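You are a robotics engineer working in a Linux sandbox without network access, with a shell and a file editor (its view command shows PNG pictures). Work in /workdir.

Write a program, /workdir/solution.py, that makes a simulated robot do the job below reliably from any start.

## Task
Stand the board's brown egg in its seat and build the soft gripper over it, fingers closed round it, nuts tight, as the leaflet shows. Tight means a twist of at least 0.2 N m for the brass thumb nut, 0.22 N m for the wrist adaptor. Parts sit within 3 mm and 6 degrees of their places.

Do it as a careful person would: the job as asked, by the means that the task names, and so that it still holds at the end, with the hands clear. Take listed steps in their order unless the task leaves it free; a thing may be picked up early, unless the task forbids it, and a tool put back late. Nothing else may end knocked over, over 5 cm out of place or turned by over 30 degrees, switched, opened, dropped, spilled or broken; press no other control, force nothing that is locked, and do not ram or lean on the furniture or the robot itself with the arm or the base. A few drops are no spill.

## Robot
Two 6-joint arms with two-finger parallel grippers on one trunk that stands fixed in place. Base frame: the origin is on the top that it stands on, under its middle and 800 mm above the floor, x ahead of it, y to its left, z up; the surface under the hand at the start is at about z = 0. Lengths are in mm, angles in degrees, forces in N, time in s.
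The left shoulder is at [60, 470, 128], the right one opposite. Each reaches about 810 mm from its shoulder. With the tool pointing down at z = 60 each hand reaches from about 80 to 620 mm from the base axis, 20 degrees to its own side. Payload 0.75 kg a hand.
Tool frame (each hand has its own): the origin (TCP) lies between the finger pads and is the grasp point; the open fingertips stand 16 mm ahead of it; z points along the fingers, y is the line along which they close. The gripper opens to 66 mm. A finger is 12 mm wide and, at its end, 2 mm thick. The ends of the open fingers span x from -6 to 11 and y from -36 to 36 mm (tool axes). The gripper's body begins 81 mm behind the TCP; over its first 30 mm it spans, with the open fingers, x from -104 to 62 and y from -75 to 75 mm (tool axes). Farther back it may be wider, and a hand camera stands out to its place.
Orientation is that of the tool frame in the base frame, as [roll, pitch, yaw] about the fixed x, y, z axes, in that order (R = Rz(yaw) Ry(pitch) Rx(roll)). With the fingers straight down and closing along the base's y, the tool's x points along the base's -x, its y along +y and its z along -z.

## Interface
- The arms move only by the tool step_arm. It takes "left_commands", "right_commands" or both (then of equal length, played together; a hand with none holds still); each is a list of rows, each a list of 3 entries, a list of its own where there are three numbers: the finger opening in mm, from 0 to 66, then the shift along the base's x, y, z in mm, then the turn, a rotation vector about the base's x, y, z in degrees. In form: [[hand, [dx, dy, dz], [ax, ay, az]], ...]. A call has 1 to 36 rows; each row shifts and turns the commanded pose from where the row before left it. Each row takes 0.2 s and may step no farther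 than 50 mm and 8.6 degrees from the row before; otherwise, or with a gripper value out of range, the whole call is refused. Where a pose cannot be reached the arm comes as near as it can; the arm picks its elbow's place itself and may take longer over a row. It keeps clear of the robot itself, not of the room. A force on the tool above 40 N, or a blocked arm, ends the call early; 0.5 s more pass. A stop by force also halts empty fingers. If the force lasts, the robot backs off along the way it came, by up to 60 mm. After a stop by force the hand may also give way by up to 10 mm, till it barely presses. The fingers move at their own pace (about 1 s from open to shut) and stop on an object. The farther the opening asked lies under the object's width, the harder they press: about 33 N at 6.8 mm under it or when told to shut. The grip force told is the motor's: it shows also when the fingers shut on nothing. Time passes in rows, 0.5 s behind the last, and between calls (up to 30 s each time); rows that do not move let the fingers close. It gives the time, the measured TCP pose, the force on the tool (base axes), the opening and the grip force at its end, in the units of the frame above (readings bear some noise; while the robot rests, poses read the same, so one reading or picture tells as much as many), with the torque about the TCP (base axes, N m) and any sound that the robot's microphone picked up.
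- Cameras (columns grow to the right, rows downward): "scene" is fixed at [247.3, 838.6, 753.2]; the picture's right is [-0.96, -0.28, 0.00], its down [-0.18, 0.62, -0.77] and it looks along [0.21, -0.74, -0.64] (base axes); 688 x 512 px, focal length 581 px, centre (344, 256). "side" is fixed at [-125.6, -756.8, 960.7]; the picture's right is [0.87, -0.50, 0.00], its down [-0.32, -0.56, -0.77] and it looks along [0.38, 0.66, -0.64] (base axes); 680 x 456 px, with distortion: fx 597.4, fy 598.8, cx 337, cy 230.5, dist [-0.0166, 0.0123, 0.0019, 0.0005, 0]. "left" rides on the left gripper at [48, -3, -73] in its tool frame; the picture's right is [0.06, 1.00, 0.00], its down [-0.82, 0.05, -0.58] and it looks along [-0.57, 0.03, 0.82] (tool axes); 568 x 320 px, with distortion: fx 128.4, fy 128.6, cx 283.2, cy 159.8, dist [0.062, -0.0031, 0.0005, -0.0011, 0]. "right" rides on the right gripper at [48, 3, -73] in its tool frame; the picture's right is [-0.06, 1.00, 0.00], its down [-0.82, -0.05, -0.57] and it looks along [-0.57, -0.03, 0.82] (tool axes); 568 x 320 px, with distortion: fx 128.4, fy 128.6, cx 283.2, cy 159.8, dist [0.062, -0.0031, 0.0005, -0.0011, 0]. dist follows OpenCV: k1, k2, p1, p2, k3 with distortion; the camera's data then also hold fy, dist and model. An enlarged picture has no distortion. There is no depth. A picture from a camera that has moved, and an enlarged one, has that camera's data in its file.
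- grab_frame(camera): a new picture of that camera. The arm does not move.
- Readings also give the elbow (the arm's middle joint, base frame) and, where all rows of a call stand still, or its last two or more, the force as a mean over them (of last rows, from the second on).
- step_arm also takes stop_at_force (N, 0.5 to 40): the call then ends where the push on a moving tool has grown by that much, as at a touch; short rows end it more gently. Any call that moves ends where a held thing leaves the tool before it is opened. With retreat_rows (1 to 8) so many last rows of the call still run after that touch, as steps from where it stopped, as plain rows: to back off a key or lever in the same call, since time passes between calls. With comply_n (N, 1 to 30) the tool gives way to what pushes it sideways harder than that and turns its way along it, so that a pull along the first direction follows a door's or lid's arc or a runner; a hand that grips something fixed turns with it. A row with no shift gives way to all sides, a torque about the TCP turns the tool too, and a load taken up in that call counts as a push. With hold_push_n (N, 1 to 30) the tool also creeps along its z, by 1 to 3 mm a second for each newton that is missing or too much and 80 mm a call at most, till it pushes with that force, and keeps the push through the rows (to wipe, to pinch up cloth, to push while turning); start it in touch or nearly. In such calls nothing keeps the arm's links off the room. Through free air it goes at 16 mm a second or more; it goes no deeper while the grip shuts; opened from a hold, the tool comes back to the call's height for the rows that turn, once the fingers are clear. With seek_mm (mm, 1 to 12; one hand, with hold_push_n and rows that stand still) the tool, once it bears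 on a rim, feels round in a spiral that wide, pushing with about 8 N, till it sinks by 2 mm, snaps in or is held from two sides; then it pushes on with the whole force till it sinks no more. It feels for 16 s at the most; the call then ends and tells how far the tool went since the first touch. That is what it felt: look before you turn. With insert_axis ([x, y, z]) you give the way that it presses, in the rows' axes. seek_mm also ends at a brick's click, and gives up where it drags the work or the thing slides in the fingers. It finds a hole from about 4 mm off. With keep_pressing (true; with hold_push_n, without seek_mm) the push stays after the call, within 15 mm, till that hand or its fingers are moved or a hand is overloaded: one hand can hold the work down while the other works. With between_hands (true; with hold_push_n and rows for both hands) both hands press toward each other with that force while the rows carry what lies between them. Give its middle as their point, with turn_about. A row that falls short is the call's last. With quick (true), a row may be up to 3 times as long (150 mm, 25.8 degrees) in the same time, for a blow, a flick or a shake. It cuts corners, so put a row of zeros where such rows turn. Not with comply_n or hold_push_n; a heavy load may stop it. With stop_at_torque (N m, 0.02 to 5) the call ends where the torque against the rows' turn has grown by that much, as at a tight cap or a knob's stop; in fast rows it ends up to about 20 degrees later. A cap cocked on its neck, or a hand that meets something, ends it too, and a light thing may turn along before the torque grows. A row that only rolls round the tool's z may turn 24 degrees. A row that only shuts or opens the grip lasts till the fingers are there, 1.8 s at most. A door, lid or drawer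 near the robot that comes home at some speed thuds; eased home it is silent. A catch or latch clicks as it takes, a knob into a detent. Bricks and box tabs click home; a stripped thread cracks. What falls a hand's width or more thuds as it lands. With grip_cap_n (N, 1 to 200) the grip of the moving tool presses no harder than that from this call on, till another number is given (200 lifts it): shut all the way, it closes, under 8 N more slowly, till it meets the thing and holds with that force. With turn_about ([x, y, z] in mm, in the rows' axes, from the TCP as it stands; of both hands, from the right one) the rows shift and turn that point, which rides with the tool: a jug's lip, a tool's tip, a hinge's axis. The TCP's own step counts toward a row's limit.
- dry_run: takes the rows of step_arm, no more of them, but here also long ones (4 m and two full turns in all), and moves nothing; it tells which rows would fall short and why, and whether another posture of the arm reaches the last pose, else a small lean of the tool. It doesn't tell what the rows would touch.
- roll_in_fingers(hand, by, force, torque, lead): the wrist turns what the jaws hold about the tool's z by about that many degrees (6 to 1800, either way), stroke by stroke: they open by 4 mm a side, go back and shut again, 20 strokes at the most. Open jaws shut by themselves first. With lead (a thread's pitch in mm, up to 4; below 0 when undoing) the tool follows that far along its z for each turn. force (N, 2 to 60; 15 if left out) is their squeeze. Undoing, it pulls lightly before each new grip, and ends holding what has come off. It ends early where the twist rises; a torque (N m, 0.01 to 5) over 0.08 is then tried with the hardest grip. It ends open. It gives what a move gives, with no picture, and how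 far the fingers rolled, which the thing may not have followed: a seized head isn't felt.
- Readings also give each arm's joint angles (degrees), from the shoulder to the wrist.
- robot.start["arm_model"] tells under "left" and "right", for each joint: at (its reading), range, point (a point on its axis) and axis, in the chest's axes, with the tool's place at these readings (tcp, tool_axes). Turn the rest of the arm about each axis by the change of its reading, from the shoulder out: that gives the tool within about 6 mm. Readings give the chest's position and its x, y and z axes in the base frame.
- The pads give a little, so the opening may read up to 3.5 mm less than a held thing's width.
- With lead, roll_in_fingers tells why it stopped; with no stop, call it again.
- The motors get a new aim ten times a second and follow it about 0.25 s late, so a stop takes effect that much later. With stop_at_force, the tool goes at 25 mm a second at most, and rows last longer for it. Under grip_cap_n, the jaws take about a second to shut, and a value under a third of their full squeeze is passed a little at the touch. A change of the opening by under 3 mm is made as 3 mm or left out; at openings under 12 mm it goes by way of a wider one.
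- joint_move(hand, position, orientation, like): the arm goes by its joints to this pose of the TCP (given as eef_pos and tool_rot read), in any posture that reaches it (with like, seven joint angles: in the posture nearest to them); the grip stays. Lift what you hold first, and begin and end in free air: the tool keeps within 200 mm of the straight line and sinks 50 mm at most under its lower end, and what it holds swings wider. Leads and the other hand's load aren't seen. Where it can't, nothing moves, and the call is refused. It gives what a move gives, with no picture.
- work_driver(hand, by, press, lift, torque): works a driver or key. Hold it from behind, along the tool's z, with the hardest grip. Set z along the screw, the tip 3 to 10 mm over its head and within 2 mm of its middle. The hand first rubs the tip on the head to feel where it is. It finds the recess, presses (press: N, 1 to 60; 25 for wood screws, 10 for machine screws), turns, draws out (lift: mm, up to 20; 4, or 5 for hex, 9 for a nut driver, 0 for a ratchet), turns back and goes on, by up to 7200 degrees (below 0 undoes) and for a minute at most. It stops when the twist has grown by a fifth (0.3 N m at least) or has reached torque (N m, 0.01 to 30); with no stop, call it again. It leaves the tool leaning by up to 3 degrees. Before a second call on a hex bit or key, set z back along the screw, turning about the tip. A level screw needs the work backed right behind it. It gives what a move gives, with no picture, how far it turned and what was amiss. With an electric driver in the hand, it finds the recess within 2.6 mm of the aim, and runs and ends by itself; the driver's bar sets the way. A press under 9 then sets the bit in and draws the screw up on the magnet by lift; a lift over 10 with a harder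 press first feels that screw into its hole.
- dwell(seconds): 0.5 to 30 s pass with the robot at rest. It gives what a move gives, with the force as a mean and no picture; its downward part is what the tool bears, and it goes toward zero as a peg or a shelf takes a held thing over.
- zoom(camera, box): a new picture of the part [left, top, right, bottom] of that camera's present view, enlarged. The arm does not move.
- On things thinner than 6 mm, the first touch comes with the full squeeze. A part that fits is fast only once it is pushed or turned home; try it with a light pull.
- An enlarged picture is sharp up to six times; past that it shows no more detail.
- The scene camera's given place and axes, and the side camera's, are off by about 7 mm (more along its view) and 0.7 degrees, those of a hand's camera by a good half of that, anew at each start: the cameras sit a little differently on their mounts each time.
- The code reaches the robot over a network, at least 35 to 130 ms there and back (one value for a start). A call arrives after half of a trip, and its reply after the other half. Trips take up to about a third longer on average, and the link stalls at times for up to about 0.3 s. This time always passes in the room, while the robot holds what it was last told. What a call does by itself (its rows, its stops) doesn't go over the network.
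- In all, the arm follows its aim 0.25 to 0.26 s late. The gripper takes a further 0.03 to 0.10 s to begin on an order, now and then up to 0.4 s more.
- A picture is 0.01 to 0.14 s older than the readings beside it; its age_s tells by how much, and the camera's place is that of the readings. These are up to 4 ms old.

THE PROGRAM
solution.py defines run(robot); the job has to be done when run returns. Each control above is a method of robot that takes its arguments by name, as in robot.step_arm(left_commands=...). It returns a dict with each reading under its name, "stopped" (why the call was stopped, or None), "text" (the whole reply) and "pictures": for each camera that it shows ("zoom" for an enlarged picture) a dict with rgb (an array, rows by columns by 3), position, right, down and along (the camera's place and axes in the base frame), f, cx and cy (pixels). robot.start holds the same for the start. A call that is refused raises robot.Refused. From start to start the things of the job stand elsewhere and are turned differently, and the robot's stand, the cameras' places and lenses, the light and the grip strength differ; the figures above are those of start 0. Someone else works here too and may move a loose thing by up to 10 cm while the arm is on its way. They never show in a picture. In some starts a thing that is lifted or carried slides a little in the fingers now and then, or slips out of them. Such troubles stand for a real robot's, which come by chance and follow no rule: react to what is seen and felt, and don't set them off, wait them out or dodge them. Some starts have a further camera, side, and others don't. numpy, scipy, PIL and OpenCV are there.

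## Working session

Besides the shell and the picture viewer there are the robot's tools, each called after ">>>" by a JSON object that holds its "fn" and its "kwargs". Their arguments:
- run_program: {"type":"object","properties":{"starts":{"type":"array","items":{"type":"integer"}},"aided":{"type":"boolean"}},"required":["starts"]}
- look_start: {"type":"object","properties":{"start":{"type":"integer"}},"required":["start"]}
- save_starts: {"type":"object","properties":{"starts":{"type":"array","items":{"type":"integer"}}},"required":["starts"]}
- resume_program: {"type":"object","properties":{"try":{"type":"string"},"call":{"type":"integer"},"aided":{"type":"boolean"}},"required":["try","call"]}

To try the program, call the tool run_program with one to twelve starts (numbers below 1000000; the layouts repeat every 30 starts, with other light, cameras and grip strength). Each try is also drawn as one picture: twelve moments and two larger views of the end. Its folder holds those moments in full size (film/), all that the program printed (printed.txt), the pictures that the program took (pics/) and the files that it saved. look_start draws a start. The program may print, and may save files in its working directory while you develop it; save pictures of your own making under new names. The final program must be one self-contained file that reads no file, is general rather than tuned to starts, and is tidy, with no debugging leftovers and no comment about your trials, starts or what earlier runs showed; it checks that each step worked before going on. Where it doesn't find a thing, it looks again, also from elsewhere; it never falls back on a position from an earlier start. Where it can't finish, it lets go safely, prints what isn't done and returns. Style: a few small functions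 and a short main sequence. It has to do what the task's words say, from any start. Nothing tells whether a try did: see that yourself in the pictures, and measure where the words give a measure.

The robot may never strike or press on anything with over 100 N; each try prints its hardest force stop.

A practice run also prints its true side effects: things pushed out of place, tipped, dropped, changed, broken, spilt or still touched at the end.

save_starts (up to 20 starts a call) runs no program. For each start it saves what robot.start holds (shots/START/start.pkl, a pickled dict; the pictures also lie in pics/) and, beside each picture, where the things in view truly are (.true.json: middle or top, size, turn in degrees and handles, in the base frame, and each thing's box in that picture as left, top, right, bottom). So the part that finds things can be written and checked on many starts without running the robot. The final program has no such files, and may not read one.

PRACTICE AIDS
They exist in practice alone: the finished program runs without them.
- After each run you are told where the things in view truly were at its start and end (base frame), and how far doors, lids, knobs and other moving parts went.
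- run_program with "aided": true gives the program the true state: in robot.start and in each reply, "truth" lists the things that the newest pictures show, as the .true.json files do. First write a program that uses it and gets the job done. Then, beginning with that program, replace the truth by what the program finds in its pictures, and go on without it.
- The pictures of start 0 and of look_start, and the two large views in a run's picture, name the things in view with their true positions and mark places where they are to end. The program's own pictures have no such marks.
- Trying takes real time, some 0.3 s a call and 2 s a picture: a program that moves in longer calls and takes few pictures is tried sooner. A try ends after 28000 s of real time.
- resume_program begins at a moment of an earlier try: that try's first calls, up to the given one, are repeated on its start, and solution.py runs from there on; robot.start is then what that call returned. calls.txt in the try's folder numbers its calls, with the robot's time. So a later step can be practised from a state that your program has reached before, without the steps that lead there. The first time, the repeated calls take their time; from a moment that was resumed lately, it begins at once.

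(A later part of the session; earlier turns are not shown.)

```bash
cd /workdir; cat src/c_vision.py; sed -n 1,245p src/b_shapes.py
```

```text
# ------------------------------------------------------------------------------------------------ vision

Marks = namedtuple('Marks', 'points normals weights pixels across gain')
Fit = namedtuple('Fit', 'pose step info score seen')

# Middle and spread of the logarithms of brightness, red over green and green over blue, next to the board's.
TINTS = {'blue': ((-.3, -.85, -.7), (2.5, .55, .55)), 'brass': ((-.4, .1, 1), (2, .4, .6)),
         'shell': ((.15, .2, .2), (1, .12, .18)), 'black': ((-1.4, -.18, -.18), (1.05, .14, .16)),
         'white': ((.85, -.16, -.11), (.6, .08, .1)), 'metal': ((.4, -.18, -.15), (.9, .1, .13))}


class View:
    """A picture, with the pose that its camera had and the shapes that stood about."""

    def __init__(self, picture):
        self.rgb, self.dist = picture['rgb'], picture.get('dist')
        self.focal = np.array([picture['f'], picture.get('fy', picture['f'])])
        self.centre = np.array([picture['cx'], picture['cy']]) - .5
        self.size = np.array(self.rgb.shape[1::-1])
        self.image = cv2.GaussianBlur(np.sqrt(self.rgb.astype(np.float32) + 4) * 16, (0, 0), .8)
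        u, _, vt = np.linalg.svd(np.array([picture[k] for k in ('right', 'down', 'along')]).T)
        self.told = frame(u @ vt, picture['position'])
        self.pose, self.blockers, self.maps = self.told, [], {}

    def project(self, points):
        """The pixels of points in the camera's frame."""
        flat = points[..., :2] / np.maximum(points[..., 2:], 1e-3)
        if self.dist is not None:
            k1, k2, p1, p2, k3 = self.dist
            r2, a, b = np.minimum((flat ** 2).sum(-1, keepdims=True), 9), flat[..., :1], flat[..., 1:]
            flat = flat * (1 + k1 * r2 + k2 * r2 ** 2 + k3 * r2 ** 3) + np.concatenate(
                [2 * p1 * a * b + p2 * (r2 + 2 * a * a), p1 * (r2 + 2 * b * b) + 2 * p2 * a * b], -1)
        return flat * self.focal + self.centre

    def pixel(self, points):
        return self.project(move(inv(self.pose), points))

    def ray(self, pixel):
        """The direction in which a pixel of an enlarged picture looks."""
        return self.pose[:3, :3] @ unit(np.r_[(pixel - self.centre) / self.focal, 1])

    def inside(self, pixels, margin=2):
        return ((pixels > margin) & (pixels < self.size - 1 - margin)).all(-1)

    def marks(self, shape, T, owner=None, blocked=True):
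        """Where the edges of a shape at pose T would show."""
        eye, local = self.pose[:3, 3], inv(self.pose) @ T
        points, normals, lengths = shape.outline(move(inv(T), eye))
        seen = move(local, points)
        keep = np.flatnonzero(self.inside(self.project(seen)) & (seen[:, 2] > 15))
        for other, body, place in self.blockers:
            if blocked and other is not owner:
                probes = move(inv(place) @ T, points[keep] + .4 * normals[keep])
                origin = move(inv(place), eye)
                keep = keep[~body.hides(probes + .6 * unit(origin - probes), origin)]
        seen, outward = seen[keep], normals[keep] @ local[:3, :3].T
        pixels = self.project(seen)
        tangent = (self.project(seen + .05 * np.cross(outward, unit(seen))) - pixels) / .05
        across = unit(tangent[:, ::-1] * (1, -1))
        gain = ((self.project(seen + .05 * outward) - pixels) / .05 * across).sum(1)
        weights = np.minimum(lengths[keep] * norm(tangent, axis=1), 4) / 4
        return Marks(points[keep], normals[keep], weights, pixels, across * np.sign(gain)[:, None], abs(gain))

    def shows(self, points, owner=None):
        """Which of the points are in the picture, and not hidden."""
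        seen = self.inside(self.pixel(points)) & (move(inv(self.pose), points)[:, 2] > 15)
        for other, body, place in self.blockers:
            if other is not owner:
                seen[seen] = ~body.hides(move(inv(place), points[seen]), move(inv(place), self.pose[:3, 3]))
        return seen

    def peaks(self, marks, reach):
        """Offsets and strengths of the four best picture edges across each mark."""
        steps = np.arange(-reach - 1, reach + 1.01, .5)
        grid = marks.pixels[:, None] + steps[:, None] * marks.across[:, None]
        sideways = marks.across[:, None, ::-1] * (-1.5, 1.5)
        profile = sum(cv2.remap(self.image, (grid + k * sideways).astype(np.float32), None, cv2.INTER_LINEAR,
                                borderMode=cv2.BORDER_REPLICATE) for k in (-1, 0, 1)) / 3
        slope = norm(profile[:, 2:] - profile[:, :-2], axis=2)
        a, b, c = slope[:, :-2], slope[:, 1:-1], slope[:, 2:]
        peak = (b > a) & (b >= c)
        offsets = steps[2:-2] + peak * .25 * (a - c) / np.minimum(a - 2 * b + c, -1e-6)
        strengths = peak * (b * b / (b * b + 49)) ** 1.5
        best = np.argsort(-strengths / (1 + (steps[2:-2] / reach) ** 2), axis=1)[:, :4]
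        return np.take_along_axis(offsets, best, 1), np.take_along_axis(strengths, best, 1)

    def edge_maps(self, shrink):
        """The strength of the edges in eight directions, in a shrunken copy of the picture."""
        if shrink not in self.maps:
            image = cv2.resize(self.image, None, fx=1 / shrink, fy=1 / shrink, interpolation=cv2.INTER_AREA)
            gx, gy = (cv2.Sobel(image, -1, *d, scale=1 / 8) for d in ((1, 0), (0, 1)))
            xx, yy, xy = (gx * gx).sum(2), (gy * gy).sum(2), (gx * gy).sum(2)
            maps = []
            for a in np.arange(8, dtype=np.float32) * np.pi / 8:
                power = xx * np.cos(a) ** 2 + yy * np.sin(a) ** 2 + xy * np.sin(2 * a)
                edge = cv2.GaussianBlur((power / (xx + yy + 1e-6)) ** 3 * power / (power + 25), (0, 0), .8)
                maps.append(edge - .7 * cv2.blur(edge, (11, 11)))
            self.maps[shrink] = np.array(maps)
        return self.maps[shrink]

    def support(self, pixels, across, shrink):
        """The edge strength at these pixels, across these directions."""
        maps = self.edge_maps(shrink)
        u, v = np.moveaxis(((pixels + .5) / shrink).astype(int), -1, 0)
        way = np.round(np.arctan2(across[..., 1], across[..., 0]) / np.pi * 8).astype(int) % 8
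        return maps[way, v.clip(0, maps.shape[1] - 1), u.clip(0, maps.shape[2] - 1)] * self.inside(pixels)

    def tint(self, name):
        """How well each pixel has this tint."""
        if name not in self.maps:
            logs = np.log((cv2.blur(self.rgb, (3, 3)) + 6.) / (self.camera.board_colour() + 6), dtype=np.float32)
            features = np.dstack([logs.mean(2), logs[..., :2] - logs[..., 1:]])
            middle, width = np.float32(TINTS[name])
            self.maps[name] = np.exp(-np.square(np.square((features - middle) / width)).sum(2))
        return self.maps[name]

    def paint(self, shape, T):
        """A picture that numbers the tints which a shape at pose T would show."""
        labels = np.full(self.rgb.shape[:2], 255, np.uint8)
        for k in np.argsort(-norm(move(T, shape.balls[:, :3]) - self.pose[:3, 3], axis=1)):
            corners = move(inv(self.pose) @ T, shape.corners[k])
            if shape.tints[k] and corners[:, 2].min() > 5:
                outline = cv2.convexHull(self.project(corners).round().astype(np.int32))
                cv2.fillConvexPoly(labels, outline, list(TINTS).index(shape.tints[k]))
        return labels

    def likeness(self, shape, T):
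        """The share of a shape's picture that has the tints it should have."""
        labels = self.paint(shape, T)
        shares = [self.tint(name)[labels == k] for k, name in enumerate(TINTS) if name in shape.tints]
        return sum(share.sum() for share in shares) / (sum(map(len, shares)) + 1)

    def patches(self, name, centres, radius):
        """How much more of a tint there is on balls of this radius than round them, known things aside."""
        alike = [k for k, other in enumerate(TINTS) if other == name or {name, other} == {'white', 'metal'}]
        known = np.any([np.isin(self.paint(shape, T), alike) for _, shape, T in self.blockers], 0)
        table = cv2.integral(self.tint(name) * (1 - cv2.dilate(known.astype(np.uint8), np.ones((5, 5)))))
        seen, sums = move(inv(self.pose), centres), []
        for size in (.7, 1.1, 1.9):
            half = size * radius * self.focal / np.maximum(seen[:, 2:], 30)
            (u0, v0), (u1, v1) = [(self.project(seen) + 1 + k * half).astype(int).clip(0, self.size).T for k in (-1, 1)]
            sums.append((table[v1, u1] - table[v0, u1] - table[v1, u0] + table[v0, u0], (u1 - u0) * (v1 - v0)))
        inner, outer = sums[0], np.subtract(sums[2], sums[1])
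        return inner[0] / np.maximum(inner[1], 1) - .4 * outer[0] / np.maximum(outer[1], 1)

    def slide(self, marks, reach):
        """The shift of up to reach pixels that lays the marks on the picture's edges, and how well."""
        shrink = int(np.clip(np.ceil(reach / 12), 1, 4))
        steps = np.arange(-(reach // shrink), reach // shrink + 1) * shrink
        shifts = np.stack(np.meshgrid(steps, steps), -1).reshape(-1, 2)
        few = slice(None, None, len(marks.weights) // 200 + 1)
        weights = marks.weights[few]
        scores = self.support(marks.pixels[few] + shifts[:, None], marks.across[few], shrink) @ weights
        scores *= (1 - .15 * (shifts ** 2).sum(1) / reach ** 2) / weights.sum()
        return shifts[scores.argmax()], scores.max()


def attraction(offsets, strengths, expected, sigma):
    """How far the nearby edges draw each mark, and how sure it is that there is one."""
    weights = strengths * np.exp(-.5 * ((offsets - expected[:, None]) / sigma) ** 2)
    total = weights.sum(1)
    return (weights * offsets).sum(1) / np.maximum(total, 1e-9) - expected, total / (total + .12)


def sensitivity(marks):
    """Pixels that each mark moves across its edge for a twist of the shape."""
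    return np.c_[marks.normals, np.radians(np.cross(marks.points, marks.normals))] * marks.gain[:, None]


def refine(shape, start, doubt, views, owner=None, widths=(4, 2, 1), guess=None, slack=0.01):
    """Fits a shape to the edges in the views. Its pose is start, with the covariance doubt.

    Each view may also be off by a shift of about slack (mm), and may show the shape a little too fat or too big.
    """
    size = 6 + 4 * len(views)
    x, prior = np.zeros(size), np.zeros((size, size))
    x[:6], prior[:6, :6] = 0 if guess is None else guess, np.linalg.inv(doubt + 1e-8 * np.eye(6))
    prior[6:, 6:] = np.linalg.inv(spread(*[(slack, slack, .12, .25 / shape.radius)] * len(views)))
    for width in widths:
        rows = []
        for i, view in enumerate(views):
            marks = view.marks(shape, start @ untwist(x[:6]), owner)
            if len(marks.weights) > 5:
                slope, own = np.zeros((len(marks.weights), size)), slice(6 + 4 * i, 10 + 4 * i)
                outward = ((marks.pixels - marks.pixels.mean(0)) * marks.across).sum(1)
                slope[:, :6] = sensitivity(marks)
                slope[:, own] = np.c_[marks.across * marks.gain[:, None], marks.gain + 2, outward]
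                marks = marks._replace(pixels=marks.pixels + marks.across * (slope[:, own] @ x[own])[:, None])
                rows.append((slope, marks.weights, *view.peaks(marks, int(2.5 * width + 1))))
        if not rows:
            return Fit(start, np.zeros(6), np.zeros((6, 6)), 0, 0)
        slope, weights, offsets, strengths = map(np.concatenate, zip(*rows))
        step = np.zeros(size)
        for k in range(8):
            sigma = width * (1 - .05 * k)
            pull, sure = attraction(offsets, strengths, slope @ step, sigma)
            weighted = slope.T * weights * sure / max(sigma, 1) ** 2
            info = weighted @ slope + prior
            step += np.linalg.solve(info, weighted @ pull - prior @ (x + step)) * (1.5 if 0 < k < 6 else 1)
        x += step
    sure = attraction(offsets, strengths, slope @ step, 1)[1]
    info = info[:6, :6] - info[:6, 6:] @ np.linalg.solve(info[6:, 6:], info[6:, :6]) - prior[:6, :6]
    return Fit(start @ untwist(x[:6]), x[:6], info, weights @ sure / weights.sum(), weights.sum())


def track(shape, start, doubt, view, owner=None):
    """Fits a shape in one view, searching as widely as the doubt about its pose calls for."""
    marks = view.marks(shape, start, owner)
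    if len(marks.weights) < 6:
        return Fit(start, np.zeros(6), np.zeros((6, 6)), 0, 0)
    slope = sensitivity(marks)
    blur = np.sqrt(np.average(((slope @ doubt) * slope).sum(1), weights=marks.weights))
    widths = [w for w in (4, 2.5) if w < 1.5 * blur] + [1.6, 1]
    draws = np.random.default_rng(0).multivariate_normal(np.zeros(6), doubt, 12 * (blur > 4), 'ignore')
    guesses = []
    for guess in np.r_[np.zeros((1, 6)), draws, -draws][:25 * (blur > 2)]:
        marks = view.marks(shape, start @ untwist(guess), owner)
        if len(marks.weights) > 5:
            slope = sensitivity(marks)
            shift, score = view.slide(marks, int(min(3.5 * blur, 60)))
            gain = doubt @ (slope.T * marks.weights)
            guesses.append((score, guess + np.linalg.solve(gain @ slope + np.eye(6), gain @ marks.across @ shift)))
    guesses = [None] + [guess for _, guess in sorted(guesses, key=lambda g: -g[0])[:3]]
    fits = [refine(shape, start, doubt, [view], owner, widths, guess) for guess in guesses]
    return max(fits, key=lambda fit: fit.score - .003 * surprise(fit, doubt))


def identify(shape, poses, centre, views, owner=None):
    """Tries a shape in all these poses about a point. Gives the weight of the evidence, and the best fit."""
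    guesses = []
    for T in pose(at=centre) @ poses:
        info, pull, total = .02 * np.eye(3), np.zeros(3), 0
        for view in views:
            marks, axes = view.marks(shape, T, owner, blocked=False), view.pose[:3, :2]
            if len(marks.weights) > 5:
                scale = view.focal[0] / norm(view.pose[:3, 3] - centre)
                shift, score = view.slide(marks, int(min(5 + shape.radius / 6, 19) * scale) + 1)
                info, pull = info + axes @ axes.T, pull + axes @ shift / scale
                total += score * marks.weights.sum() ** .5
        guesses.append((total, pose(at=np.linalg.solve(info, pull)) @ T))
    found = []
    for _, T in sorted(guesses, key=lambda guess: -guess[0])[:6]:
        widths = [w for w in (8, 6, 4) if w < (1.2 + shape.radius / 12) * scale_of(views, centre)] + [2.5, 1.5, 1]
        fit = refine(shape, T, loose(shape.middle, 4, 15), views, owner, widths, slack=1.5)
        likeness = np.mean([view.likeness(shape, fit.pose) for view in views])
        found.append(((fit.score + .5 * likeness - .7) * fit.seen ** .5, fit, likeness))
    return max(found, key=lambda item: item[0])


def scale_of(views, point):
    """The pixels to a millimetre at a point."""
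    return np.mean([view.focal[0] / norm(view.pose[:3, 3] - point) for view in views])


def surprise(fit, doubt):
    return fit.step @ np.linalg.solve(doubt + 1e-6 * np.eye(6), fit.step)


# ------------------------------------------------------------------------------------------------ shapes

class Shape:
    """Edges to look for, and convex solids that hide things and must not be hit."""

    def __init__(self, step=1.0):
        self.step = step
        self.edges = np.zeros((0, 10))  # point, tangent, outward, length
        self.rounds = np.zeros((0, 7))  # axis x and y, radius, z, normal r and z, length
        self.corners, self.faces, self.tints = [], [], []

    def line(self, a, b, outward):
        a, b = np.array([a, b], float)
        count = max(1, round(norm(b - a) / self.step))
        points = a + (np.arange(count)[:, None] + .5) / count * (b - a)
        rest = np.r_[unit(b - a), unit(np.array(outward, float)), norm(b - a) / count]
        self.edges = np.vstack([self.edges, np.c_[points, np.tile(rest, (count, 1))]])
        return self

    def circle(self, radius, z, outward, at=(0, 0)):
        count = max(16, round(2 * np.pi * radius / self.step))
        ray = move(about(Z, np.arange(count) * 360 / count), X)
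        self.edges = np.vstack([self.edges, np.c_[
            ray * radius + (*at, z), np.cross(Z, ray), unit(outward[0] * ray + outward[1] * Z),
            np.full(count, 2 * np.pi * radius / count)]])
        return self

    def hole(self, radius, z, side, at=(0, 0)):
        return self.circle(radius, z, (0, side), at)

    def solid(self, points, tint=None):
        hull = ConvexHull(points)
        self.corners.append(hull.points[hull.vertices])
        self.faces.append(hull.equations[np.unique(hull.equations.round(3) + 0., True, axis=0)[1]])
        self.tints.append(tint)
        return self

    def block(self, outline, z0, z1, tint=None):
        return self.solid([(*p, z) for p in outline for z in (z0, z1)], tint)

    def rim(self, outline, z0, z1):
        """The edges of a plate whose outline runs anticlockwise."""
        points = outline[norm(outline - np.roll(outline, 1, 0), axis=1) > 1e-3]
        after = np.roll(points, -1, 0)
        normals = turned(unit(after - points), -90)
        for p, q, n, before in zip(points, after, normals, np.roll(normals, 1, 0)):
            self.line((*p, z0), (*q, z0), (*n, -1)).line((*p, z1), (*q, z1), (*n, 1))
            if n @ before < .8:
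                self.line((*p, z0), (*p, z1), (*(n + before), 0))
        return self

    def plate(self, outline, z0, z1, tint=None):
        return self.rim(outline, z0, z1).block(outline, z0, z1, tint)

    def lathe(self, profile, tint=None, at=(0, 0), rims=(-1,)):
        """A convex body of revolution. The profile lists radius and height from the bottom up."""
        profile = np.array(profile, float)
        for a, b in zip(profile, profile[1:]):
            count = max(1, round(norm(b - a) / self.step))
            points = a + (np.arange(count)[:, None] + .5) / count * (b - a)
            rest = np.r_[turned(unit(b - a), -90), norm(b - a) / count]
            self.rounds = np.vstack([self.rounds, np.c_[np.tile(at, (count, 1)), points,
                                                        np.tile(rest, (count, 1))]])
        for i in rims:
            self.circle(*profile[i], (1, -1 if i == 0 else 1), at)
        kept = profile[np.unique(np.linspace(0, len(profile) - 1, 7).round().astype(int))]
        return self.solid([(*p, z) for radius, z in kept for p in arc(radius, at=at)], tint)

    def rod(self, radius, z0, z1, tint=None, at=(0, 0), rims=(0, -1)):
        return self.lathe([(radius, z0), (radius, z1)], tint, at, rims)

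    def pin(self, radius, z0, z1, tint=None, at=(0, 0), taper=(1, 1)):
        return self.lathe([(radius, z0), (radius, z1 - taper[1]), (radius - taper[0], z1)], tint, at)

    def done(self, middle=None):
        most = max(map(len, self.faces))
        self.planes = np.array([np.resize(f, (most, 4)) for f in self.faces], np.float32)
        middles = [(c.min(0) + c.max(0)) / 2 for c in self.corners]
        self.balls = np.array([(*m, norm(c - m, axis=1).max()) for m, c in zip(middles, self.corners)])
        self.points = np.vstack(self.corners)
        self.middle = Z * ((self.points[:, 2].min() + self.points[:, 2].max()) / 2 if middle is None else middle)
        self.radius = norm(self.points - self.middle, axis=1).max()
        return self

    def vagueness(self, eye):
        """The covariance that is left in even the best fit of a picture."""
        return loose(self.middle, .1, 12 / self.radius)

    def hides(self, points, eye):
        """Which of the points the solids hide from the eye."""
        rays, middles = eye - points, self.balls[:, :3]
        t = np.clip((middles @ rays.T - (points * rays).sum(1)) / (rays * rays).sum(1), 0, 1)
        miss = points + t[..., None] * rays - middles[:, None]
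        solid, i = np.nonzero((miss * miss).sum(2) < self.balls[:, 3:] ** 2)
        planes = self.planes[solid]
        a = np.einsum('nkj,nj->nk', planes[..., :3], points[i].astype(np.float32)) + planes[..., 3]
        b = (self.planes[..., :3] @ eye + self.planes[..., 3])[solid]
        t = a / np.where(abs(a - b) < 1e-9, -1e-9, a - b)
        hit = np.where(a > b, t, 0).max(1, initial=0) < np.where(a > b, 1, t).min(1, initial=1)
        return np.bincount(i[hit], minlength=len(points)) > 0

    def outline(self, eye):
        """Points on the edges and contours that the eye sees, with outward normals and seen lengths."""
        points, tangents, outward = np.split(self.edges[:, :9], 3, 1)
        across = np.cross(tangents, unit(points - eye))
        across *= np.where((across * outward).sum(1) < 0, -1, 1)[:, None]
        found = [(points, unit(across), self.edges[:, 9] * norm(across, axis=1), outward)]
        x, y, radius, z, nr, nz, length = self.rounds.T
        cos = (nr * radius + nz * (z - eye[2])) / np.maximum(nr * np.hypot(eye[0] - x, eye[1] - y), 1e-9)
        seen = abs(cos) < .995
        for side in (1, -1):
            a = np.arctan2(eye[1] - y, eye[0] - x) + side * np.arccos(np.clip(cos, -1, 1))
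            c, s = np.cos(a), np.sin(a)
            points, normals = np.c_[x + radius * c, y + radius * s, z], np.c_[nr * c, nr * s, nz]
            lengths = length * norm(np.cross(np.c_[-nz * c, -nz * s, nr], unit(points - eye)), axis=1)
            found.append((points[seen], normals[seen], lengths[seen], normals[seen]))
        points, normals, lengths, outward = map(np.concatenate, zip(*found))
        seen = ~self.hides(points + .25 * outward, eye)
        return points[seen], normals[seen], lengths[seen]


class Squashed(Shape):
    """A soft shape, pressed to a share of its width across a direction."""

    def __init__(self, shape, across, share):
        vars(self).update(vars(shape))
        self.press = np.eye(3) - (1 - share) * np.outer(across, across)

    def outline(self, eye):
        undo = np.linalg.inv(self.press)
        points, normals, lengths = super().outline(undo @ eye)
        return points @ self.press, unit(normals @ undo), lengths


class Ovoid(Shape):
    """One smooth body of revolution. Its contour tells how it leans to the sides, but no other turn."""

    def vagueness(self, eye):
        return loose(pose(np.degrees(np.arctan2(eye[1], eye[0])) * Z, self.middle), .1, (1.5, 40, 40))

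    def outline(self, eye):
        normals = move(swing(Z, eye - self.middle) @ about(Z, np.arange(0, 360, 2.5)), X)
        for _ in range(3):
            radius, z = (np.interp(normals[:, 2], self.rounds[:, 5], self.rounds[:, k]) for k in (2, 3))
            points = np.c_[radius[:, None] * unit(normals[:, :2]), z]
            normals = unit(np.cross(np.cross(eye - points, normals), eye - points))
        return points, normals, norm(points - np.roll(points, 1, 0), axis=1)


POSTS = thrice([(70, 0)])
RACK_SLOTS = [(100, y) for y in (-256, -200, -144)]
SPARE_EGG = (-61, 358)
BOARD_EDGE, MAT_EDGE, EGG_REST = rect(-115, 144.5, -300, 300), rect(-122, 298, -307, 404), (-80.3, 258)


def add_board(shape):
    """The board with its rack and egg rest. The origin lies on the board, under the middle of the stand."""
    shape.plate(BOARD_EDGE, -8, 0).plate(rect(120, 126, -285, -115), 0, 122, 'metal')
    shape.circle(23, 14, (1, 1), EGG_REST).hole(19, 14, 1, EGG_REST)
    for a in range(0, 360, 60):
        shape.block(np.r_[arc(23, a, a + 60), arc(21, a, a + 60, step=60)] + EGG_REST, 0, 14, 'metal')
    ends = [-285] + [y + side for _, y in RACK_SLOTS for side in (-11.25, 11.25)] + [-115]
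    for a, b in zip(ends[::2], ends[1::2]):
        shape.plate(rect(74, 120, a, b), 116, 122, 'metal')
    return shape


def add_stand(shape):
    foot = np.vstack([arc(18, 0, 345, post, 15) for post in POSTS] + [arc(56, 0, 345, step=15)])
    shape.plate(foot[ConvexHull(foot).vertices], 0, 12, 'metal').pin(4.8, 12, 22, 'metal')
    for post in POSTS:
        shape.rod(8, 12, 152, 'metal', post).pin(4, 152, 174, 'metal', post)
    return shape


def egg_shape():
    a = np.linspace(.01, np.pi - .01, 120)
    up = -np.cos(a)
    profile = np.c_[21.5 * np.sin(a) * (1 - .09 * up - .02 * up * up), 28.5 * (1 + up)]
    return Ovoid(9).lathe(profile, 'shell', rims=()).done()


def palm_shape():
    shape, tine = Shape(1.5), np.array([(32, -16), (56, -16), (56, -10.5), (52, -6.5), (28.8, -6.5)])
    fork = turned(np.vstack([tine, tine[::-1] * (1, -1)]), 60)
    shape.rim(thrice(np.vstack([arc(12, -90, 90, (70, 0), 20), arc(35.8, 19.6, 33.4), fork,
                                arc(35.8, 86.6, 100.4)])), 0, 8).block(arc(28.8), 0, 8, 'white')
    for a, post in zip((0, 120, 240), POSTS):
        shape.block(turned([*arc(12, -90, 90, (70, 0), 45), (0, 12), (0, -12)], a), 0, 8, 'white')
        shape.hole(4.6, 8, 1, post)
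        for side in (1, -1):
            shape.block(turned(np.r_[tine[1:4], [(15, -6.5), (15, -16)]] * (1, side), a + 60), 0, 8, 'white')
    return shape.rod(9, 8, 32, 'white').pin(4, 32, 58).done(6)


def manifold_shape():
    shape = Shape(1.5).block(arc(22), 0, 12, 'white').hole(4.8, 12, 1)
    shape.rim(thrice(np.vstack([arc(11, -90, 90, (40, 0), 20), arc(22, 30, 90, step=15)])), 0, 12)
    for a in (0, 120, 240):
        shape.block(turned([*arc(11, -90, 90, (40, 0), 45), (0, 11), (0, -11)], a), 0, 12, 'white')
        shape.hole(5.1, 12, 1, turned((40, 0), a))
    return shape.done()


def finger_shape():
    """The head, barb and flange of a bellows finger. The bellows hang below and curl toward -x."""
    shape = Shape().plate(rect(-10.7, 10.7, -13.5, 13.5), 0, 16, 'white').pin(4, 16, 35, 'brass', taper=(1.5, 3))
    shape.plate(rect(-10.3, 10.3, -9.7, 9.7), -17, -9.5, 'white').block(rect(-10, 10, -6, 6), -9.5, 0)
    spine = [(0, -17), (0, -40), (-2, -63), (-6, -86), (-12, -107)]
    for ends in zip(spine, spine[1:]):
        shape.solid([(x + dx, y, z) for x, z in ends for dx in (-9, 10) for y in (-10, 10)], 'white')
    return shape.done(8)


@lru_cache(64)
def jaws_shape(opening):
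    """The two fingers of a hand in the tool frame, with the parts of the hand that its camera sees."""
    shape = Shape()
    for side in (1, -1):
        def place(*points):
            return (np.array(points, float) + (0, opening / 2, 0)) * (1, side, 1)
        near, far, heel, back, root = place((9.03, -.1, 15.25), (-.81, -.1, 15.25), (9.03, 1.6, 15.25),
                                            (21.01, 27.74, -44), (-26.32, 7.11, -55))
        shape.line(near, far, (0, -side, 1)).line(near, heel, (1, 0, 1))
        shape.line(heel, back, (1, side, .5)).line(far, root, (-1, -side, 0))
        shape.solid([near, far, heel, far + heel - near, back, root, *place((22, 5.5, -44), (-26, 23, -55))],
                    'black')
        shape.solid(place(*[(x, y, z) for x, z in arc(10.8, 0, 345, (17.83, -51.81), 15) for y in (6, 45)]))
        shape.solid(place(*[(x, y, z) for x in (-26, 20) for y in (7, 45) for z in (-50, -80)]))
    return shape.block(rect(-60, 25, -90, 90), -90, -70).done()


BOARD, STAND = add_board(Shape(3)).done(), add_stand(Shape(2)).done()
MAT = Shape(4).plate(MAT_EDGE, -23, -8).done()
STATION = add_stand(add_board(Shape(4))).plate(MAT_EDGE, -23, -8).done()
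EGG, PALM, MANIFOLD, FINGER = egg_shape(), palm_shape(), manifold_shape(), finger_shape()
SEAT = Shape().rod(17.9, 0, 27.9, 'black').hole(16.5, 27.9, 1).hole(5.2, 0, -1).done()
SEAT_FOOT = Shape().block(arc(17.9), 0, 27.9).hole(5.2, 0, -1).done()
NUT = Shape(.7).rod(7.95, .2, 5.3, 'brass').rod(12.7, 5.3, 14.8, 'brass').hole(4.45, 14.8, 1).hole(4.45, .2, -1).done()
RING = Shape(.5).rod(8, .3, 9.7, 'blue').hole(4.35, 9.7, 1).hole(4.35, .3, -1).done()
ADAPTOR = Shape().rod(21, .3, 17.5, 'metal').rod(20.2, 17.5, 29.8, 'metal', rims=(-1,)).rod(6.85, 29.8, 32.7, 'brass')
ADAPTOR = ADAPTOR.pin(3.45, 32.7, 44.7, 'brass', taper=(1, 2)).hole(4.4, .3, -1).done(16)
COUPLING = Shape(.6).rod(7.4, .3, 13.7, 'metal').rod(7.9, 13.7, 25.6, 'blue').hole(4.65, .3, -1).done(18)
```

```bash
cd /workdir; cat dev/config.py; cat dev/r_job.py; cat dev/hooks.py
```

```text
LIMIT = 3300
_leans = leans
def leans(c, egg, limit):
    t = c.robot.time; r = _leans(c, egg, limit); z = egg.local[:3, 2]
    log('MEASURE', r, 'est %.1f dir %.0f' % (angle(z, Z), np.degrees(np.arctan2(z[1], z[0]))), 'true', _G.get('_TILT'), 'doubt', np.sqrt(np.diag(c.belief.doubt(egg, c.stand)).clip(0)), 'pivot', move(egg.local, EGG_PIVOT), 'took %.0f' % (c.robot.time - t))
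    return r
_build = build
def build(c):
    _build(c); log('JOB DONE t %.0f' % c.robot.time); checkpoint(c)
    for camera in c.fixed: c.snap(camera); log_truth(c, 'done')
    egg, = [p for p in c.parts if p.placed and p.shape is EGG]
    if c.robot.time < 2750:
        d = move(about(Z, np.random.default_rng(START).uniform(0, 360)), X); T = upright(egg)
        egg.local = inv(c.stand.world()) @ pivot(move(T, EGG_PIVOT), swing(Z, Z - .03 * d)) @ T
        log('TIP toward %.0f' % np.degrees(np.arctan2(d[1], d[0]))); nudge(c, egg, 2.5 * d)
        persist(c, lambda: right_egg(c, egg), 'egg again'); log('RIGHTED t %.0f' % c.robot.time)
_approach = approach
def approach(cell, part, arm, grip, fast=False, opening=None):
    if opening:
        z = (part.world() @ grip)[:3, 2]; log('   cage', arm.name, opening, 'from %.0f lean %.0f' % (np.degrees(np.arctan2(-z[1], -z[0])), angle(z, -Z)), 'x', (part.world() @ grip)[2, 0].round())
    return _approach(cell, part, arm, grip, fast, opening)
_settle = Arm.settle
def _s(s, held, goal, tol, tries=10):
    r = _settle(s, held, goal, tol, tries)
    if tries == 6 and s.load is None: log('   settled', s.robot.n, s.error(held, goal), 'w %.1f' % s.width, 'true', _G.get('_TILT'))
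    return r
Arm.settle = _s
VERBOSE = 1; TRIES = 4; SKIP = (); LIMIT = 9999
START = int(''.join(ch for ch in os.getcwd().split('/')[-1].replace('mock', 'start').split('start')[-1].split('_')[0] if ch.isdigit()) or 0)
exec(open('/workdir/dev/config.py').read())
class TimeUp(BaseException): pass
_print = print
def print(*a):
    import traceback
    log('PRINT', _G['_ROBOT'].n, *a)
    if sys.exc_info()[0] not in (None, Setback): log('CRASH', traceback.format_exc())
    elif sys.exc_info()[0]: log('    at', ' > '.join(f.name for f in traceback.extract_tb(sys.exc_info()[2]) if f.name not in ('g', 'spy') and f.name[0] != '_')); log_truth(CELL, 'setback')
_fit2 = fit
def fit(cell, name, base, *a, **k):
    if base is None: return
    try: return _fit2(cell, name, base, *a, **k)
    except Setback as e:
        log('FAILED', e); raise
_play = Arm.play
def _limited(s, *a, **k):
    if s.robot.time > _G.setdefault('T0', s.robot.time) + LIMIT: raise TimeUp
    r = _play(s, *a, **k)
    if r and 'seek_mm' not in k and 'stop_at_torque' not in k: log('   STOP', s.robot.n, r[:200])
    return r
Arm.play = _limited
def run(robot):
    try:
        c, _ = start(robot); build(c)
    except TimeUp: log('TIME UP')
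    except Setback as e: log('ENDED', e)
    except Exception:
        import traceback; log('CRASH', traceback.format_exc())
    checkpoint(CELL); _G['LIMIT'] = 99999
    withdraw(CELL)
    for camera in CELL.fixed: CELL.snap(camera); log_truth(CELL, 'end')
# ---- development aids
import pickle, os, time as _time
def overlay(view, items, scale=1, colour=(0,255,0)):
    im = cv2.resize(view.rgb, None, fx=scale, fy=scale, interpolation=cv2.INTER_CUBIC)
    for k,(shape, T, owner) in enumerate(items):
        uv = np.round((view.marks(shape, T, owner).pixels + .5) * scale - .5).astype(int)
        im[uv[:,1].clip(0,im.shape[0]-1), uv[:,0].clip(0,im.shape[1]-1)] = colour[k] if isinstance(colour,list) else colour
    return im
class Fake:
    def __init__(s, start): s.start = start
import sys, io
_G = globals()
class _P(pickle.Pickler):
    def persistent_id(s, o):
        if isinstance(o, Shape):
            for k, v in _G.items():
                if v is o and k.isupper(): return k
        if type(o).__name__ == 'Kind':
            return 'KIND:' + o.name
        if o is _G.get('_ROBOT', _P): return 'ROBOT'
class _U(pickle.Unpickler):
    def persistent_load(s, k):
        if k.startswith('KIND:'): return KINDS[k[5:]]
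        return _G.get('_ROBOT') if k == 'ROBOT' else _G[k]
    def find_class(s, m, n):
        if m == 'SOL': return _G[n]
        return super().find_class(m, n)
def _vget(s):
    d = dict(s.__dict__); d['image'] = None; d['maps'] = {}; d['rgb'] = cv2.imencode('.png', s.rgb)[1]; return d
def _vset(s, d):
    s.__dict__.update(d); s.rgb = cv2.imdecode(s.rgb, 1); s.image = cv2.GaussianBlur(np.sqrt(s.rgb.astype(np.float32) + 4) * 16, (0, 0), .8)
View.__getstate__, View.__setstate__ = _vget, _vset
import types
_M = sys.modules['SOL'] = types.ModuleType('SOL')
for _k, _v in list(_G.items()):
    if isinstance(_v, type) and _v.__module__ in (View.__module__, 'SOL') and not _k.startswith('_'):
        setattr(_M, _k, _v)
for _v in list(vars(_M).values()):
    if isinstance(_v, type): _v.__module__ = 'SOL'
def save(obj, name):
    with open(name, 'wb') as f: _P(f).dump(obj)
def load(name):
    with open(name, 'rb') as f: return _U(f).load()
np.set_printoptions(suppress=True, linewidth=190, precision=1)
_LOG = []
def log(*a):
    if not _LOG: _LOG.append(open('log.txt', 'a'))
    _LOG[0].write(' '.join(map(str, a)) + '\n'); _LOG[0].flush()
WALL = {}; _KEYS = set(); _T0 = _time.time()
class Spy:
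    """Counts calls and keeps the last reply."""
    def __init__(s, robot, n=0): s.r, s.n, s.start, s.Refused, s.last, s.time = robot, n, robot.start, robot.Refused, None, 0
    def __getattr__(s, k):
        def call(**kw):
            t = _time.time(); r = getattr(s.r, k)(**kw); w = WALL.setdefault(k, [0, 0, 0]); w[0] += 1; w[1] += _time.time() - t; w[2] += r.get('time', s.time) - (s.time or r.get('time', 0)); s.n += 1; s.last = r; s.time = r.get('time', s.time)
            if r.get('truth'):
                s.__dict__['truth'] = r['truth']; th = r['truth']; th = th.get('things', []) if isinstance(th, dict) else th
                for t in th:
                    if t.get('name') == 'test egg' and t['centre'][2] > 70 and t.get('tilt', 0) != _G.get('_TILT'):
                        _G['_TILT'] = t.get('tilt', 0); log('   EGG', s.n, 't %.0f' % s.time, k, 'tilt', _G['_TILT'], t['centre'], t['yaw'])
            for key in r:
                if 'sound' in key or 'heard' in key: log('   SOUND', s.n, key, r[key])
            if 'truth' not in k and k == 'step_arm' and not any('sound' in key or 'heard' in key for key in r):
                for line in r.get('text', '').split('\n'):
                    if any(w in line for w in ('crack', 'thud', 'click', 'heard', 'sound')): log('   SOUND', s.n, line[:150])
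            return r
        return call
_send = Arm.send
def _spied_send(s, path, *a, **k):
    q0 = s.q.copy(); r = _send(s, path, *a, **k); goal = np.reshape(path, (-1, 6))[-1]
    if r or abs(goal - s.q).max() > 4.5 or _G.get('VERBOSE', 0) > 2:
        log('   send', s.robot.n, s.name, len(np.reshape(path, (-1, 6))), 'rows from', q0, 'to', goal, 'miss', s.q - goal, 'F', s.force, r, s.robot.last['text'][:400].replace('\n', ' | ') if abs(goal - s.q).max() > 5 else '')
    return r
Arm.send = _spied_send
def shot(view, things, tag=''):
    im = overlay(view, [(t.shape, t.world(), t) for t in things], colour=[(255,0,255)] * (len(things) - 1) + [(0,255,0)])
    n = _G['_ROBOT'].n
    os.makedirs('o', exist_ok=True); cv2.imwrite('o/%04d_%s.jpg' % (n, tag), im[..., ::-1])
_observe = Cell.observe
_FITS = []
def _spied_observe(s, thing, view, least=.5, pushes=(0,)):
    d = np.sqrt(np.diag(s.belief.doubt(thing, view.camera)).clip(0)); del _FITS[:]
    r = _observe(s, thing, view, least, pushes)
    if _G.get('_ROBOT') is not None:
        name = thing.kind.name if hasattr(thing, 'kind') else 'stand' if thing is s.stand else 'board' if thing is s.board else 'station' if thing is s.station else 'jaws'
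        minor = name in ('station', 'jaws'); loosepart = hasattr(thing, 'kind') and not thing.placed
        if (_FITS or loosepart) and (_G.get('VERBOSE', 0) > minor or not r and not minor):
            log('   see', s.robot.n, view.camera.name, name, r, ' / '.join('score %.2f seen %d sur %.0f' % (f.score, f.seen, surprise(f, D)) for f, D in _FITS), 'step', _FITS and _FITS[-1][0].step, 'doubt', d)
        if _FITS and not minor and (name not in ('stand', 'board') and loosepart or r is False or len(_FITS) > 1 and r) or _G.get('VERBOSE', 0) > 1 and name == 'station':
            shot(view, [t for t in s.things() if t is not thing and name != 'station' and _G.get('VERBOSE')] + [thing], name + ('' if r else '_NO' if r is False else '_hid'))
    return r
Cell.observe = _spied_observe
_track = track
def track(shape, start, doubt, *a, **k):
    _FITS.append((_track(shape, start, doubt, *a, **k), doubt)); return _FITS[-1][0]
_endwise = endwise
def endwise(part, views):
    r = _endwise(part, views)
    if np.isfinite(r) and _G.get('_ROBOT') is not None: log('    endwise', part.kind.name, len(views), '%.1f' % r)
    return r
_identify = identify
def identify(shape, poses, centre, views, *a):
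    r = _identify(shape, poses, centre, views, *a)
    if _G.get('_CONFIRMING'):
        log('    identify', [k.name for k in KINDS.values() if k.shape is shape], len(poses), 'evidence %.1f score %.2f like %.2f' % (r[0], r[1].score, r[2]), 'at', move(inv(CELL.board.world()) @ r[1].pose, shape.middle), 'tilt %.0f' % angle(r[1].pose[:3, 2], Z))
        _CONFIRMING[:] = [views, _CONFIRMING[1] + [(r, shape)]]
    return r
_confirm = confirm
def confirm(cell, part):
    _G['_CONFIRMING'] = [[], []]
    try: return _confirm(cell, part)
    finally:
        views, found = _G.pop('_CONFIRMING')
        if found:
            (_, f, _), shape = max(found, key=lambda x: x[0][0]); os.makedirs('o', exist_ok=True)
            for i, v in enumerate(views):
                cv2.imwrite('o/%04d_confirm%d_%s.jpg' % (cell.robot.n, i, part.kind.name), overlay(v, [(shape, part.world() if part.sure else f.pose, part)])[..., ::-1])
            save((cell, (part, views)), 'cf_%d.pkl' % cell.robot.n)
def _wrap(name, show=None):
    f = _G[name]
    def g(*a, **k):
        r = _G['_ROBOT']; n, t = r.n, _time.process_time()
        part = [x.kind.name for x in a if isinstance(x, Part)]
        try: out = f(*a, **k)
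        except Setback as e:
            log(name, *part, 'calls %d-%d' % (n, r.n), 'SETBACK', e)
            if isinstance(a[0], Cell) and not os.path.exists('ck_%d.pkl' % r.n): save((a[0], None), 'ck_%d.pkl' % r.n)
            raise
        log(name, *part, 'calls %d-%d t %.0f cpu %.1f' % (n, r.n, r.time, _time.process_time() - t), show(out, *a) if show else '')
        return out
    _G[name] = g
def _where(c, p): return '%s tilt %.0f' % (move(inv(c.board.world()), p.centre()), angle(p.world()[:3, 2], Z))
def spy_on():
    _wrap('confirm', lambda o, c, p: _where(c, p))
    _wrap('easiest', lambda o, c, p, w: '%s %s %s theta %.0f tilt %.0f rest %s' % (o[3].kind.name, _where(c, o[3]), o[0].name, angle(o[1][:3, 2], -Z), angle((o[3].world() @ o[1])[:3, 2], -Z), None if o[2] is w else twist(o[2].way[-1])))
    for n in ('put_down', 'insert', 'slide', 'nestle', 'screw', 'tamp', 'withdraw', 'inspect', 'unload', 'recover', 'draw_out'): _wrap(n)
    _wrap('pick', lambda o, c, p, a, g: 'back %d width %.1f off %s' % (o, a.width, twist(p.local @ g)))
    _wrap('bring'); _wrap('release')
    _wrap('look_round', lambda o, c, *a: '; '.join(p.kind.name + ' ' + _where(c, p) for p in c.parts[3:] if not p.placed))
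def checkpoint(c, extra=None):
    save((c, extra), 'ck_%d.pkl' % c.robot.n); log('CHECKPOINT', c.robot.n, 't %.0f wall %.0f cpu %.0f' % (c.robot.time, _time.time() - _T0, _time.process_time()), {k: [round(x) for x in v] for k, v in WALL.items()})
def start(robot):
    """A fresh cell, or the one named in dev/resume.txt."""
    path = open('/workdir/dev/resume.txt').read().split()
    robot = _G['_ROBOT'] = Spy(robot); spy_on()
    if 'pictures' in robot.start and robot.start.get('time', 1) == 0:
        c = _G['CELL'] = Cell(robot); begin(c); checkpoint(c); return c, None
    robot.n = int(path[1]); c, extra = load('/workdir/runs/%s/ck_%s.pkl' % tuple(path))
    c.begun = True; _G['CELL'] = c
    for p in c.parts:
        if not isinstance(p.shape, Squashed): p.shape = p.kind.shape
    return c, extra
def state(arm, goal=None, tag=''):
    e = twist(inv(goal) @ arm.world() @ arm.load.local) if goal is not None else twist(arm.world())
    log('   ', tag, arm.robot.n, 'err', e, 'F', arm.force, 'T', arm.torque.round(2).tolist(), 'w %.1f' % arm.width, arm.robot.last.get('stopped'))
def first(c, name): return [p for p in c.parts if p.kind.name == name and not p.placed]

_snap = Cell.snap
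def _spied_snap(s, camera, centre=None, radius=None):
    v = _snap(s, camera, centre, radius)
    if _G.get('RECORD') is not None:
        RECORD.append(dict(n=s.robot.n, camera=camera.name, view=v, q=[a.q.copy() for a in s.arms], width=[a.width for a in s.arms], whole=centre is None))
    return v
Cell.snap = _spied_snap

_press = Arm.push
def _spied_press(s, axis, force, *a, **k):
    before, t = s.world(), s.robot.time
    r = _press(s, axis, force, *a, **k); seek = k; L = s.robot.last
    log('    press', s.robot.n, force, seek, 'went', (s.world() - before)[:3, 3], 'err', twist(inv(_G['GOAL']) @ s.load.world()) if s.load and 'GOAL' in _G else '', 'F', s.force, 'mean', L.get(s.name + '_mean force'), 'w %.1f t %.1f' % (s.width, s.robot.time - t), (r or '')[17:110])
    return r
Arm.push = _spied_press
_align = align
def align(cell, arm, site, *a, **k):
    n = cell.robot.n; _align(cell, arm, site, *a, **k); _G['GOAL'] = site.world()[-1]
    log('    align %d-%d' % (n, cell.robot.n), arm.error(arm.load.local, site.world()[-2]), 'doubt', np.sqrt(np.diag(cell.belief.doubt(arm.load, site.base)).clip(0)))
_watch, _fit = watch, fit
def watch(cell, arm, site, camera=None):
    r = _watch(cell, arm, site, camera)
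    if arm.load.kind.name == 'finger': log('    watch', cell.robot.n, camera and camera.name, r, arm.error(arm.load.local, site.world()[-1]), 'F', arm.force, 'stand', twist(cell.stand.local))
    return r
_holds, _inspect = Site.holds, inspect
def _spied_holds(s, part):
    r = _holds(s, part)
    if norm(s.gap(part)) < 25 and _G.get('_ROBOT') is not None: log('    holds', _G['_ROBOT'].n, r, 'short %.1f' % s.shortfall(part), 'misfit %.1f mm %.1f deg' % s.misfit(part))
    return r
Site.holds = _spied_holds
def inspect(cell, part, site):
    try: return _inspect(cell, part, site)
    finally: log('    misfit %.1f mm %.1f deg' % site.misfit(part), twist(inv(site.matching(part).world()[-1]) @ part.world()), 'doubt', np.sqrt(np.diag(cell.belief.doubt(part, part.parent)).clip(0)), 'stand', twist(cell.stand.local)[[0, 1, 5]], 'board', twist(cell.board.local)[[0, 1, 5]])
def fit(cell, name, base, way, *a, **k):
    count = _G.setdefault('COUNT', {}); count[name] = count.get(name, 0) + 1
    done = [p for p in cell.parts if p.placed and p.kind.name == name]
    if name in _G.get('SKIP', ()): return
    if len(done) >= count[name]:
        return min(done, key=lambda p: norm((inv(base.world()) @ p.world())[:2, 3] - way[-1][:2, 3]))
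    log('FIT', name, count[name]); r = _fit(cell, name, base, way, *a, **k); checkpoint(cell); return r
def report(c, part, base, goal):
    e = twist(inv(base.world() @ goal) @ part.world())
    log('  REPORT', part.kind.name, e[:3], 'tilt %.1f' % angle((base.world() @ goal)[:3, 2], part.world()[:3, 2]), 'turn', e[3:], 'doubt', np.sqrt(np.diag(c.belief.doubt(part, base)).clip(0)))
def view_from(c, folder, k):
    import json, glob
    f = glob.glob('/workdir/runs/%s/pics/%03d_*.png' % (folder, k))[0]
    p = json.load(open(f[:-3] + 'json')); p['rgb'] = cv2.imread(f)[..., ::-1].copy(); v = View(p)
    best = None
    for arm in c.arms:
        q = joint_angles(arm.shoulder, arm.side, v.told @ inv(arm.camera.mounts[0]))
        if arm.name in p.get('camera', p.get('of', 'left')): arm.q = q; return c.stamp(v, arm.camera)

_enter = enter
def enter(arm, site, *a, **k):
    start, axis = site.world()[-2], site.axis()
    c0 = arm.correct; trail = []
    def spy(*a, **k):
        r = c0(*a, **k); e = twist(inv(start) @ arm.load.world()); trail.append('%.1f,%.1f,%.1f|%.0f' % (*e[:3], arm.bearing(axis))); return r
    arm.correct = spy
    try: r = _enter(arm, site, *a, **k)
    finally: del arm.correct
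    log('    enter', r, '  '.join(trail)); return r

_wind, _tighten, _best = wind, tighten, best_stroke
_TRAIL = []
def _tq(arm, S):
    e = (inv(S) @ arm.world() @ pose(at=PINCH))[:3, 3]
    return '[%.1f,%.1f,%.1f F%.0f,%.0f,%.0f T%.2f/%.2f w%.1f]' % (*e, *arm.force, -arm.torque @ arm.reading[:3, 2], arm.torque[2], arm.width)
def wind(arm, held, axis, *a, **k):
    c = _G['CELL']; S = c.board.world() @ _G['HOME'] if 'HOME' in _G else axis
    t0 = _tq(arm, axis); r = _wind(arm, held, axis, *a, **k); e = inv(axis) @ arm.world() @ held
    log('    wind', arm.robot.n, 't %.0f' % arm.robot.time, t0, '->', _tq(arm, axis), 'tilt %.1f' % angle(e[:3, 2], Z), 'stand', twist(c.stand.local)[[0, 1, 5]], 'h %.1f' % (inv(c.stand.world()) @ axis)[2, 3], (r or '')[17:70]); return r
def tighten(arm, axis, *a, **k):
    s0 = arm.follow; trail = []
    def spy(*a, **k):
        r = s0(*a, **k); trail.append(_tq(arm, axis)); return r
    arm.follow = spy
    try: r = _tighten(arm, axis, *a, **k)
    finally: del arm.follow
    log('    tighten', arm.robot.n, '%.2f' % r, ' '.join(trail)); return r
def best_stroke(cell, arm, part):
    r = _best(cell, arm, part); log('    stroke', arm.name, 'worth %.1f lean %.0f angle %.0f' % (r[0], angle(r[1][0, :3, 2], -Z) if len(r[1]) else 0, STEP * (len(r[1]) - 1))); return r
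def last_view(c, folder, arm):
    """The enlarged picture that was taken nearest to where the arm stands."""
    import json, glob
    at = (arm.reading @ arm.camera.mounts[0])[:3, 3]
    f = min(glob.glob('/workdir/runs/%s/pics/*zoom.json' % folder), key=lambda f: norm(json.load(open(f))['position'] - at))
    p = json.load(open(f)); p['rgb'] = cv2.imread(f[:-4] + 'png')[..., ::-1].copy()
    return c.stamp(View(p), arm.camera)

_JOB = {'egg seat': 'seat', 'test egg': 'egg', 'gripper palm': 'palm', 'seal ring': 'ring', 'air manifold': 'manifold', 'brass thumb nut': 'nut', 'wrist adaptor': 'adaptor', 'inlet coupling': 'coupling', 'bellows finger': 'finger', 'trial stand': 'stand'}
def log_truth(cell, tag='', only=None):
    things = cell.robot.__dict__.get('truth')
    if not things: return
    if isinstance(things, dict): things = things.get('things', [])
    things = [t for t in things if t.get('name') in _JOB]; o = cell.stand.world()[:3, 3] * (1, 1, 0)
    for t in things:
        if t['name'] == 'trial stand': o = (np.array(t['centre']) - move(about(Z, t['yaw']), 16 * X)) * (1, 1, 0)
    log('    TRUTH', tag, '; '.join('%s %s y%d t%d' % (_JOB[t['name']], (np.array(t['centre']) - o * (t['name'] != 'trial stand')).round().astype(int).tolist(), t['yaw'], t.get('tilt', 0)) for t in things if norm((np.array(t['centre']) - o)[:2]) < 110 or _JOB[t['name']] == only))
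_inspect2, _confirm2, _pinch = inspect, confirm, pinch
def inspect(cell, part, site):
    try: return _inspect2(cell, part, site)
    finally: log_truth(cell, 'inspect')
_lead, _bearing = Arm.lead, Arm.bearing
def _spied_lead(s, held, goals, *a, **k):
    seen = []
    s.bearing = lambda axis: seen.append(_bearing(s, axis)) or seen[-1]
    try: return _lead(s, held, goals, *a, **k)
    finally:
        del s.bearing
        if max(seen, default=0) > 5: log('    lead', s.robot.n, s.name, 'bearing', np.array(seen), 'F', s.force, 'q', s.q)
Arm.lead = _spied_lead
def pinch(part, arm, grip, *a):
    n = arm.robot.n
    try: return _pinch(part, arm, grip, *a)
    finally:
        if not a: log('    pinch %d-%d' % (n, arm.robot.n), arm.error(inv(grip), part.world()), 'w %.1f' % arm.width, 'q', arm.q)
```

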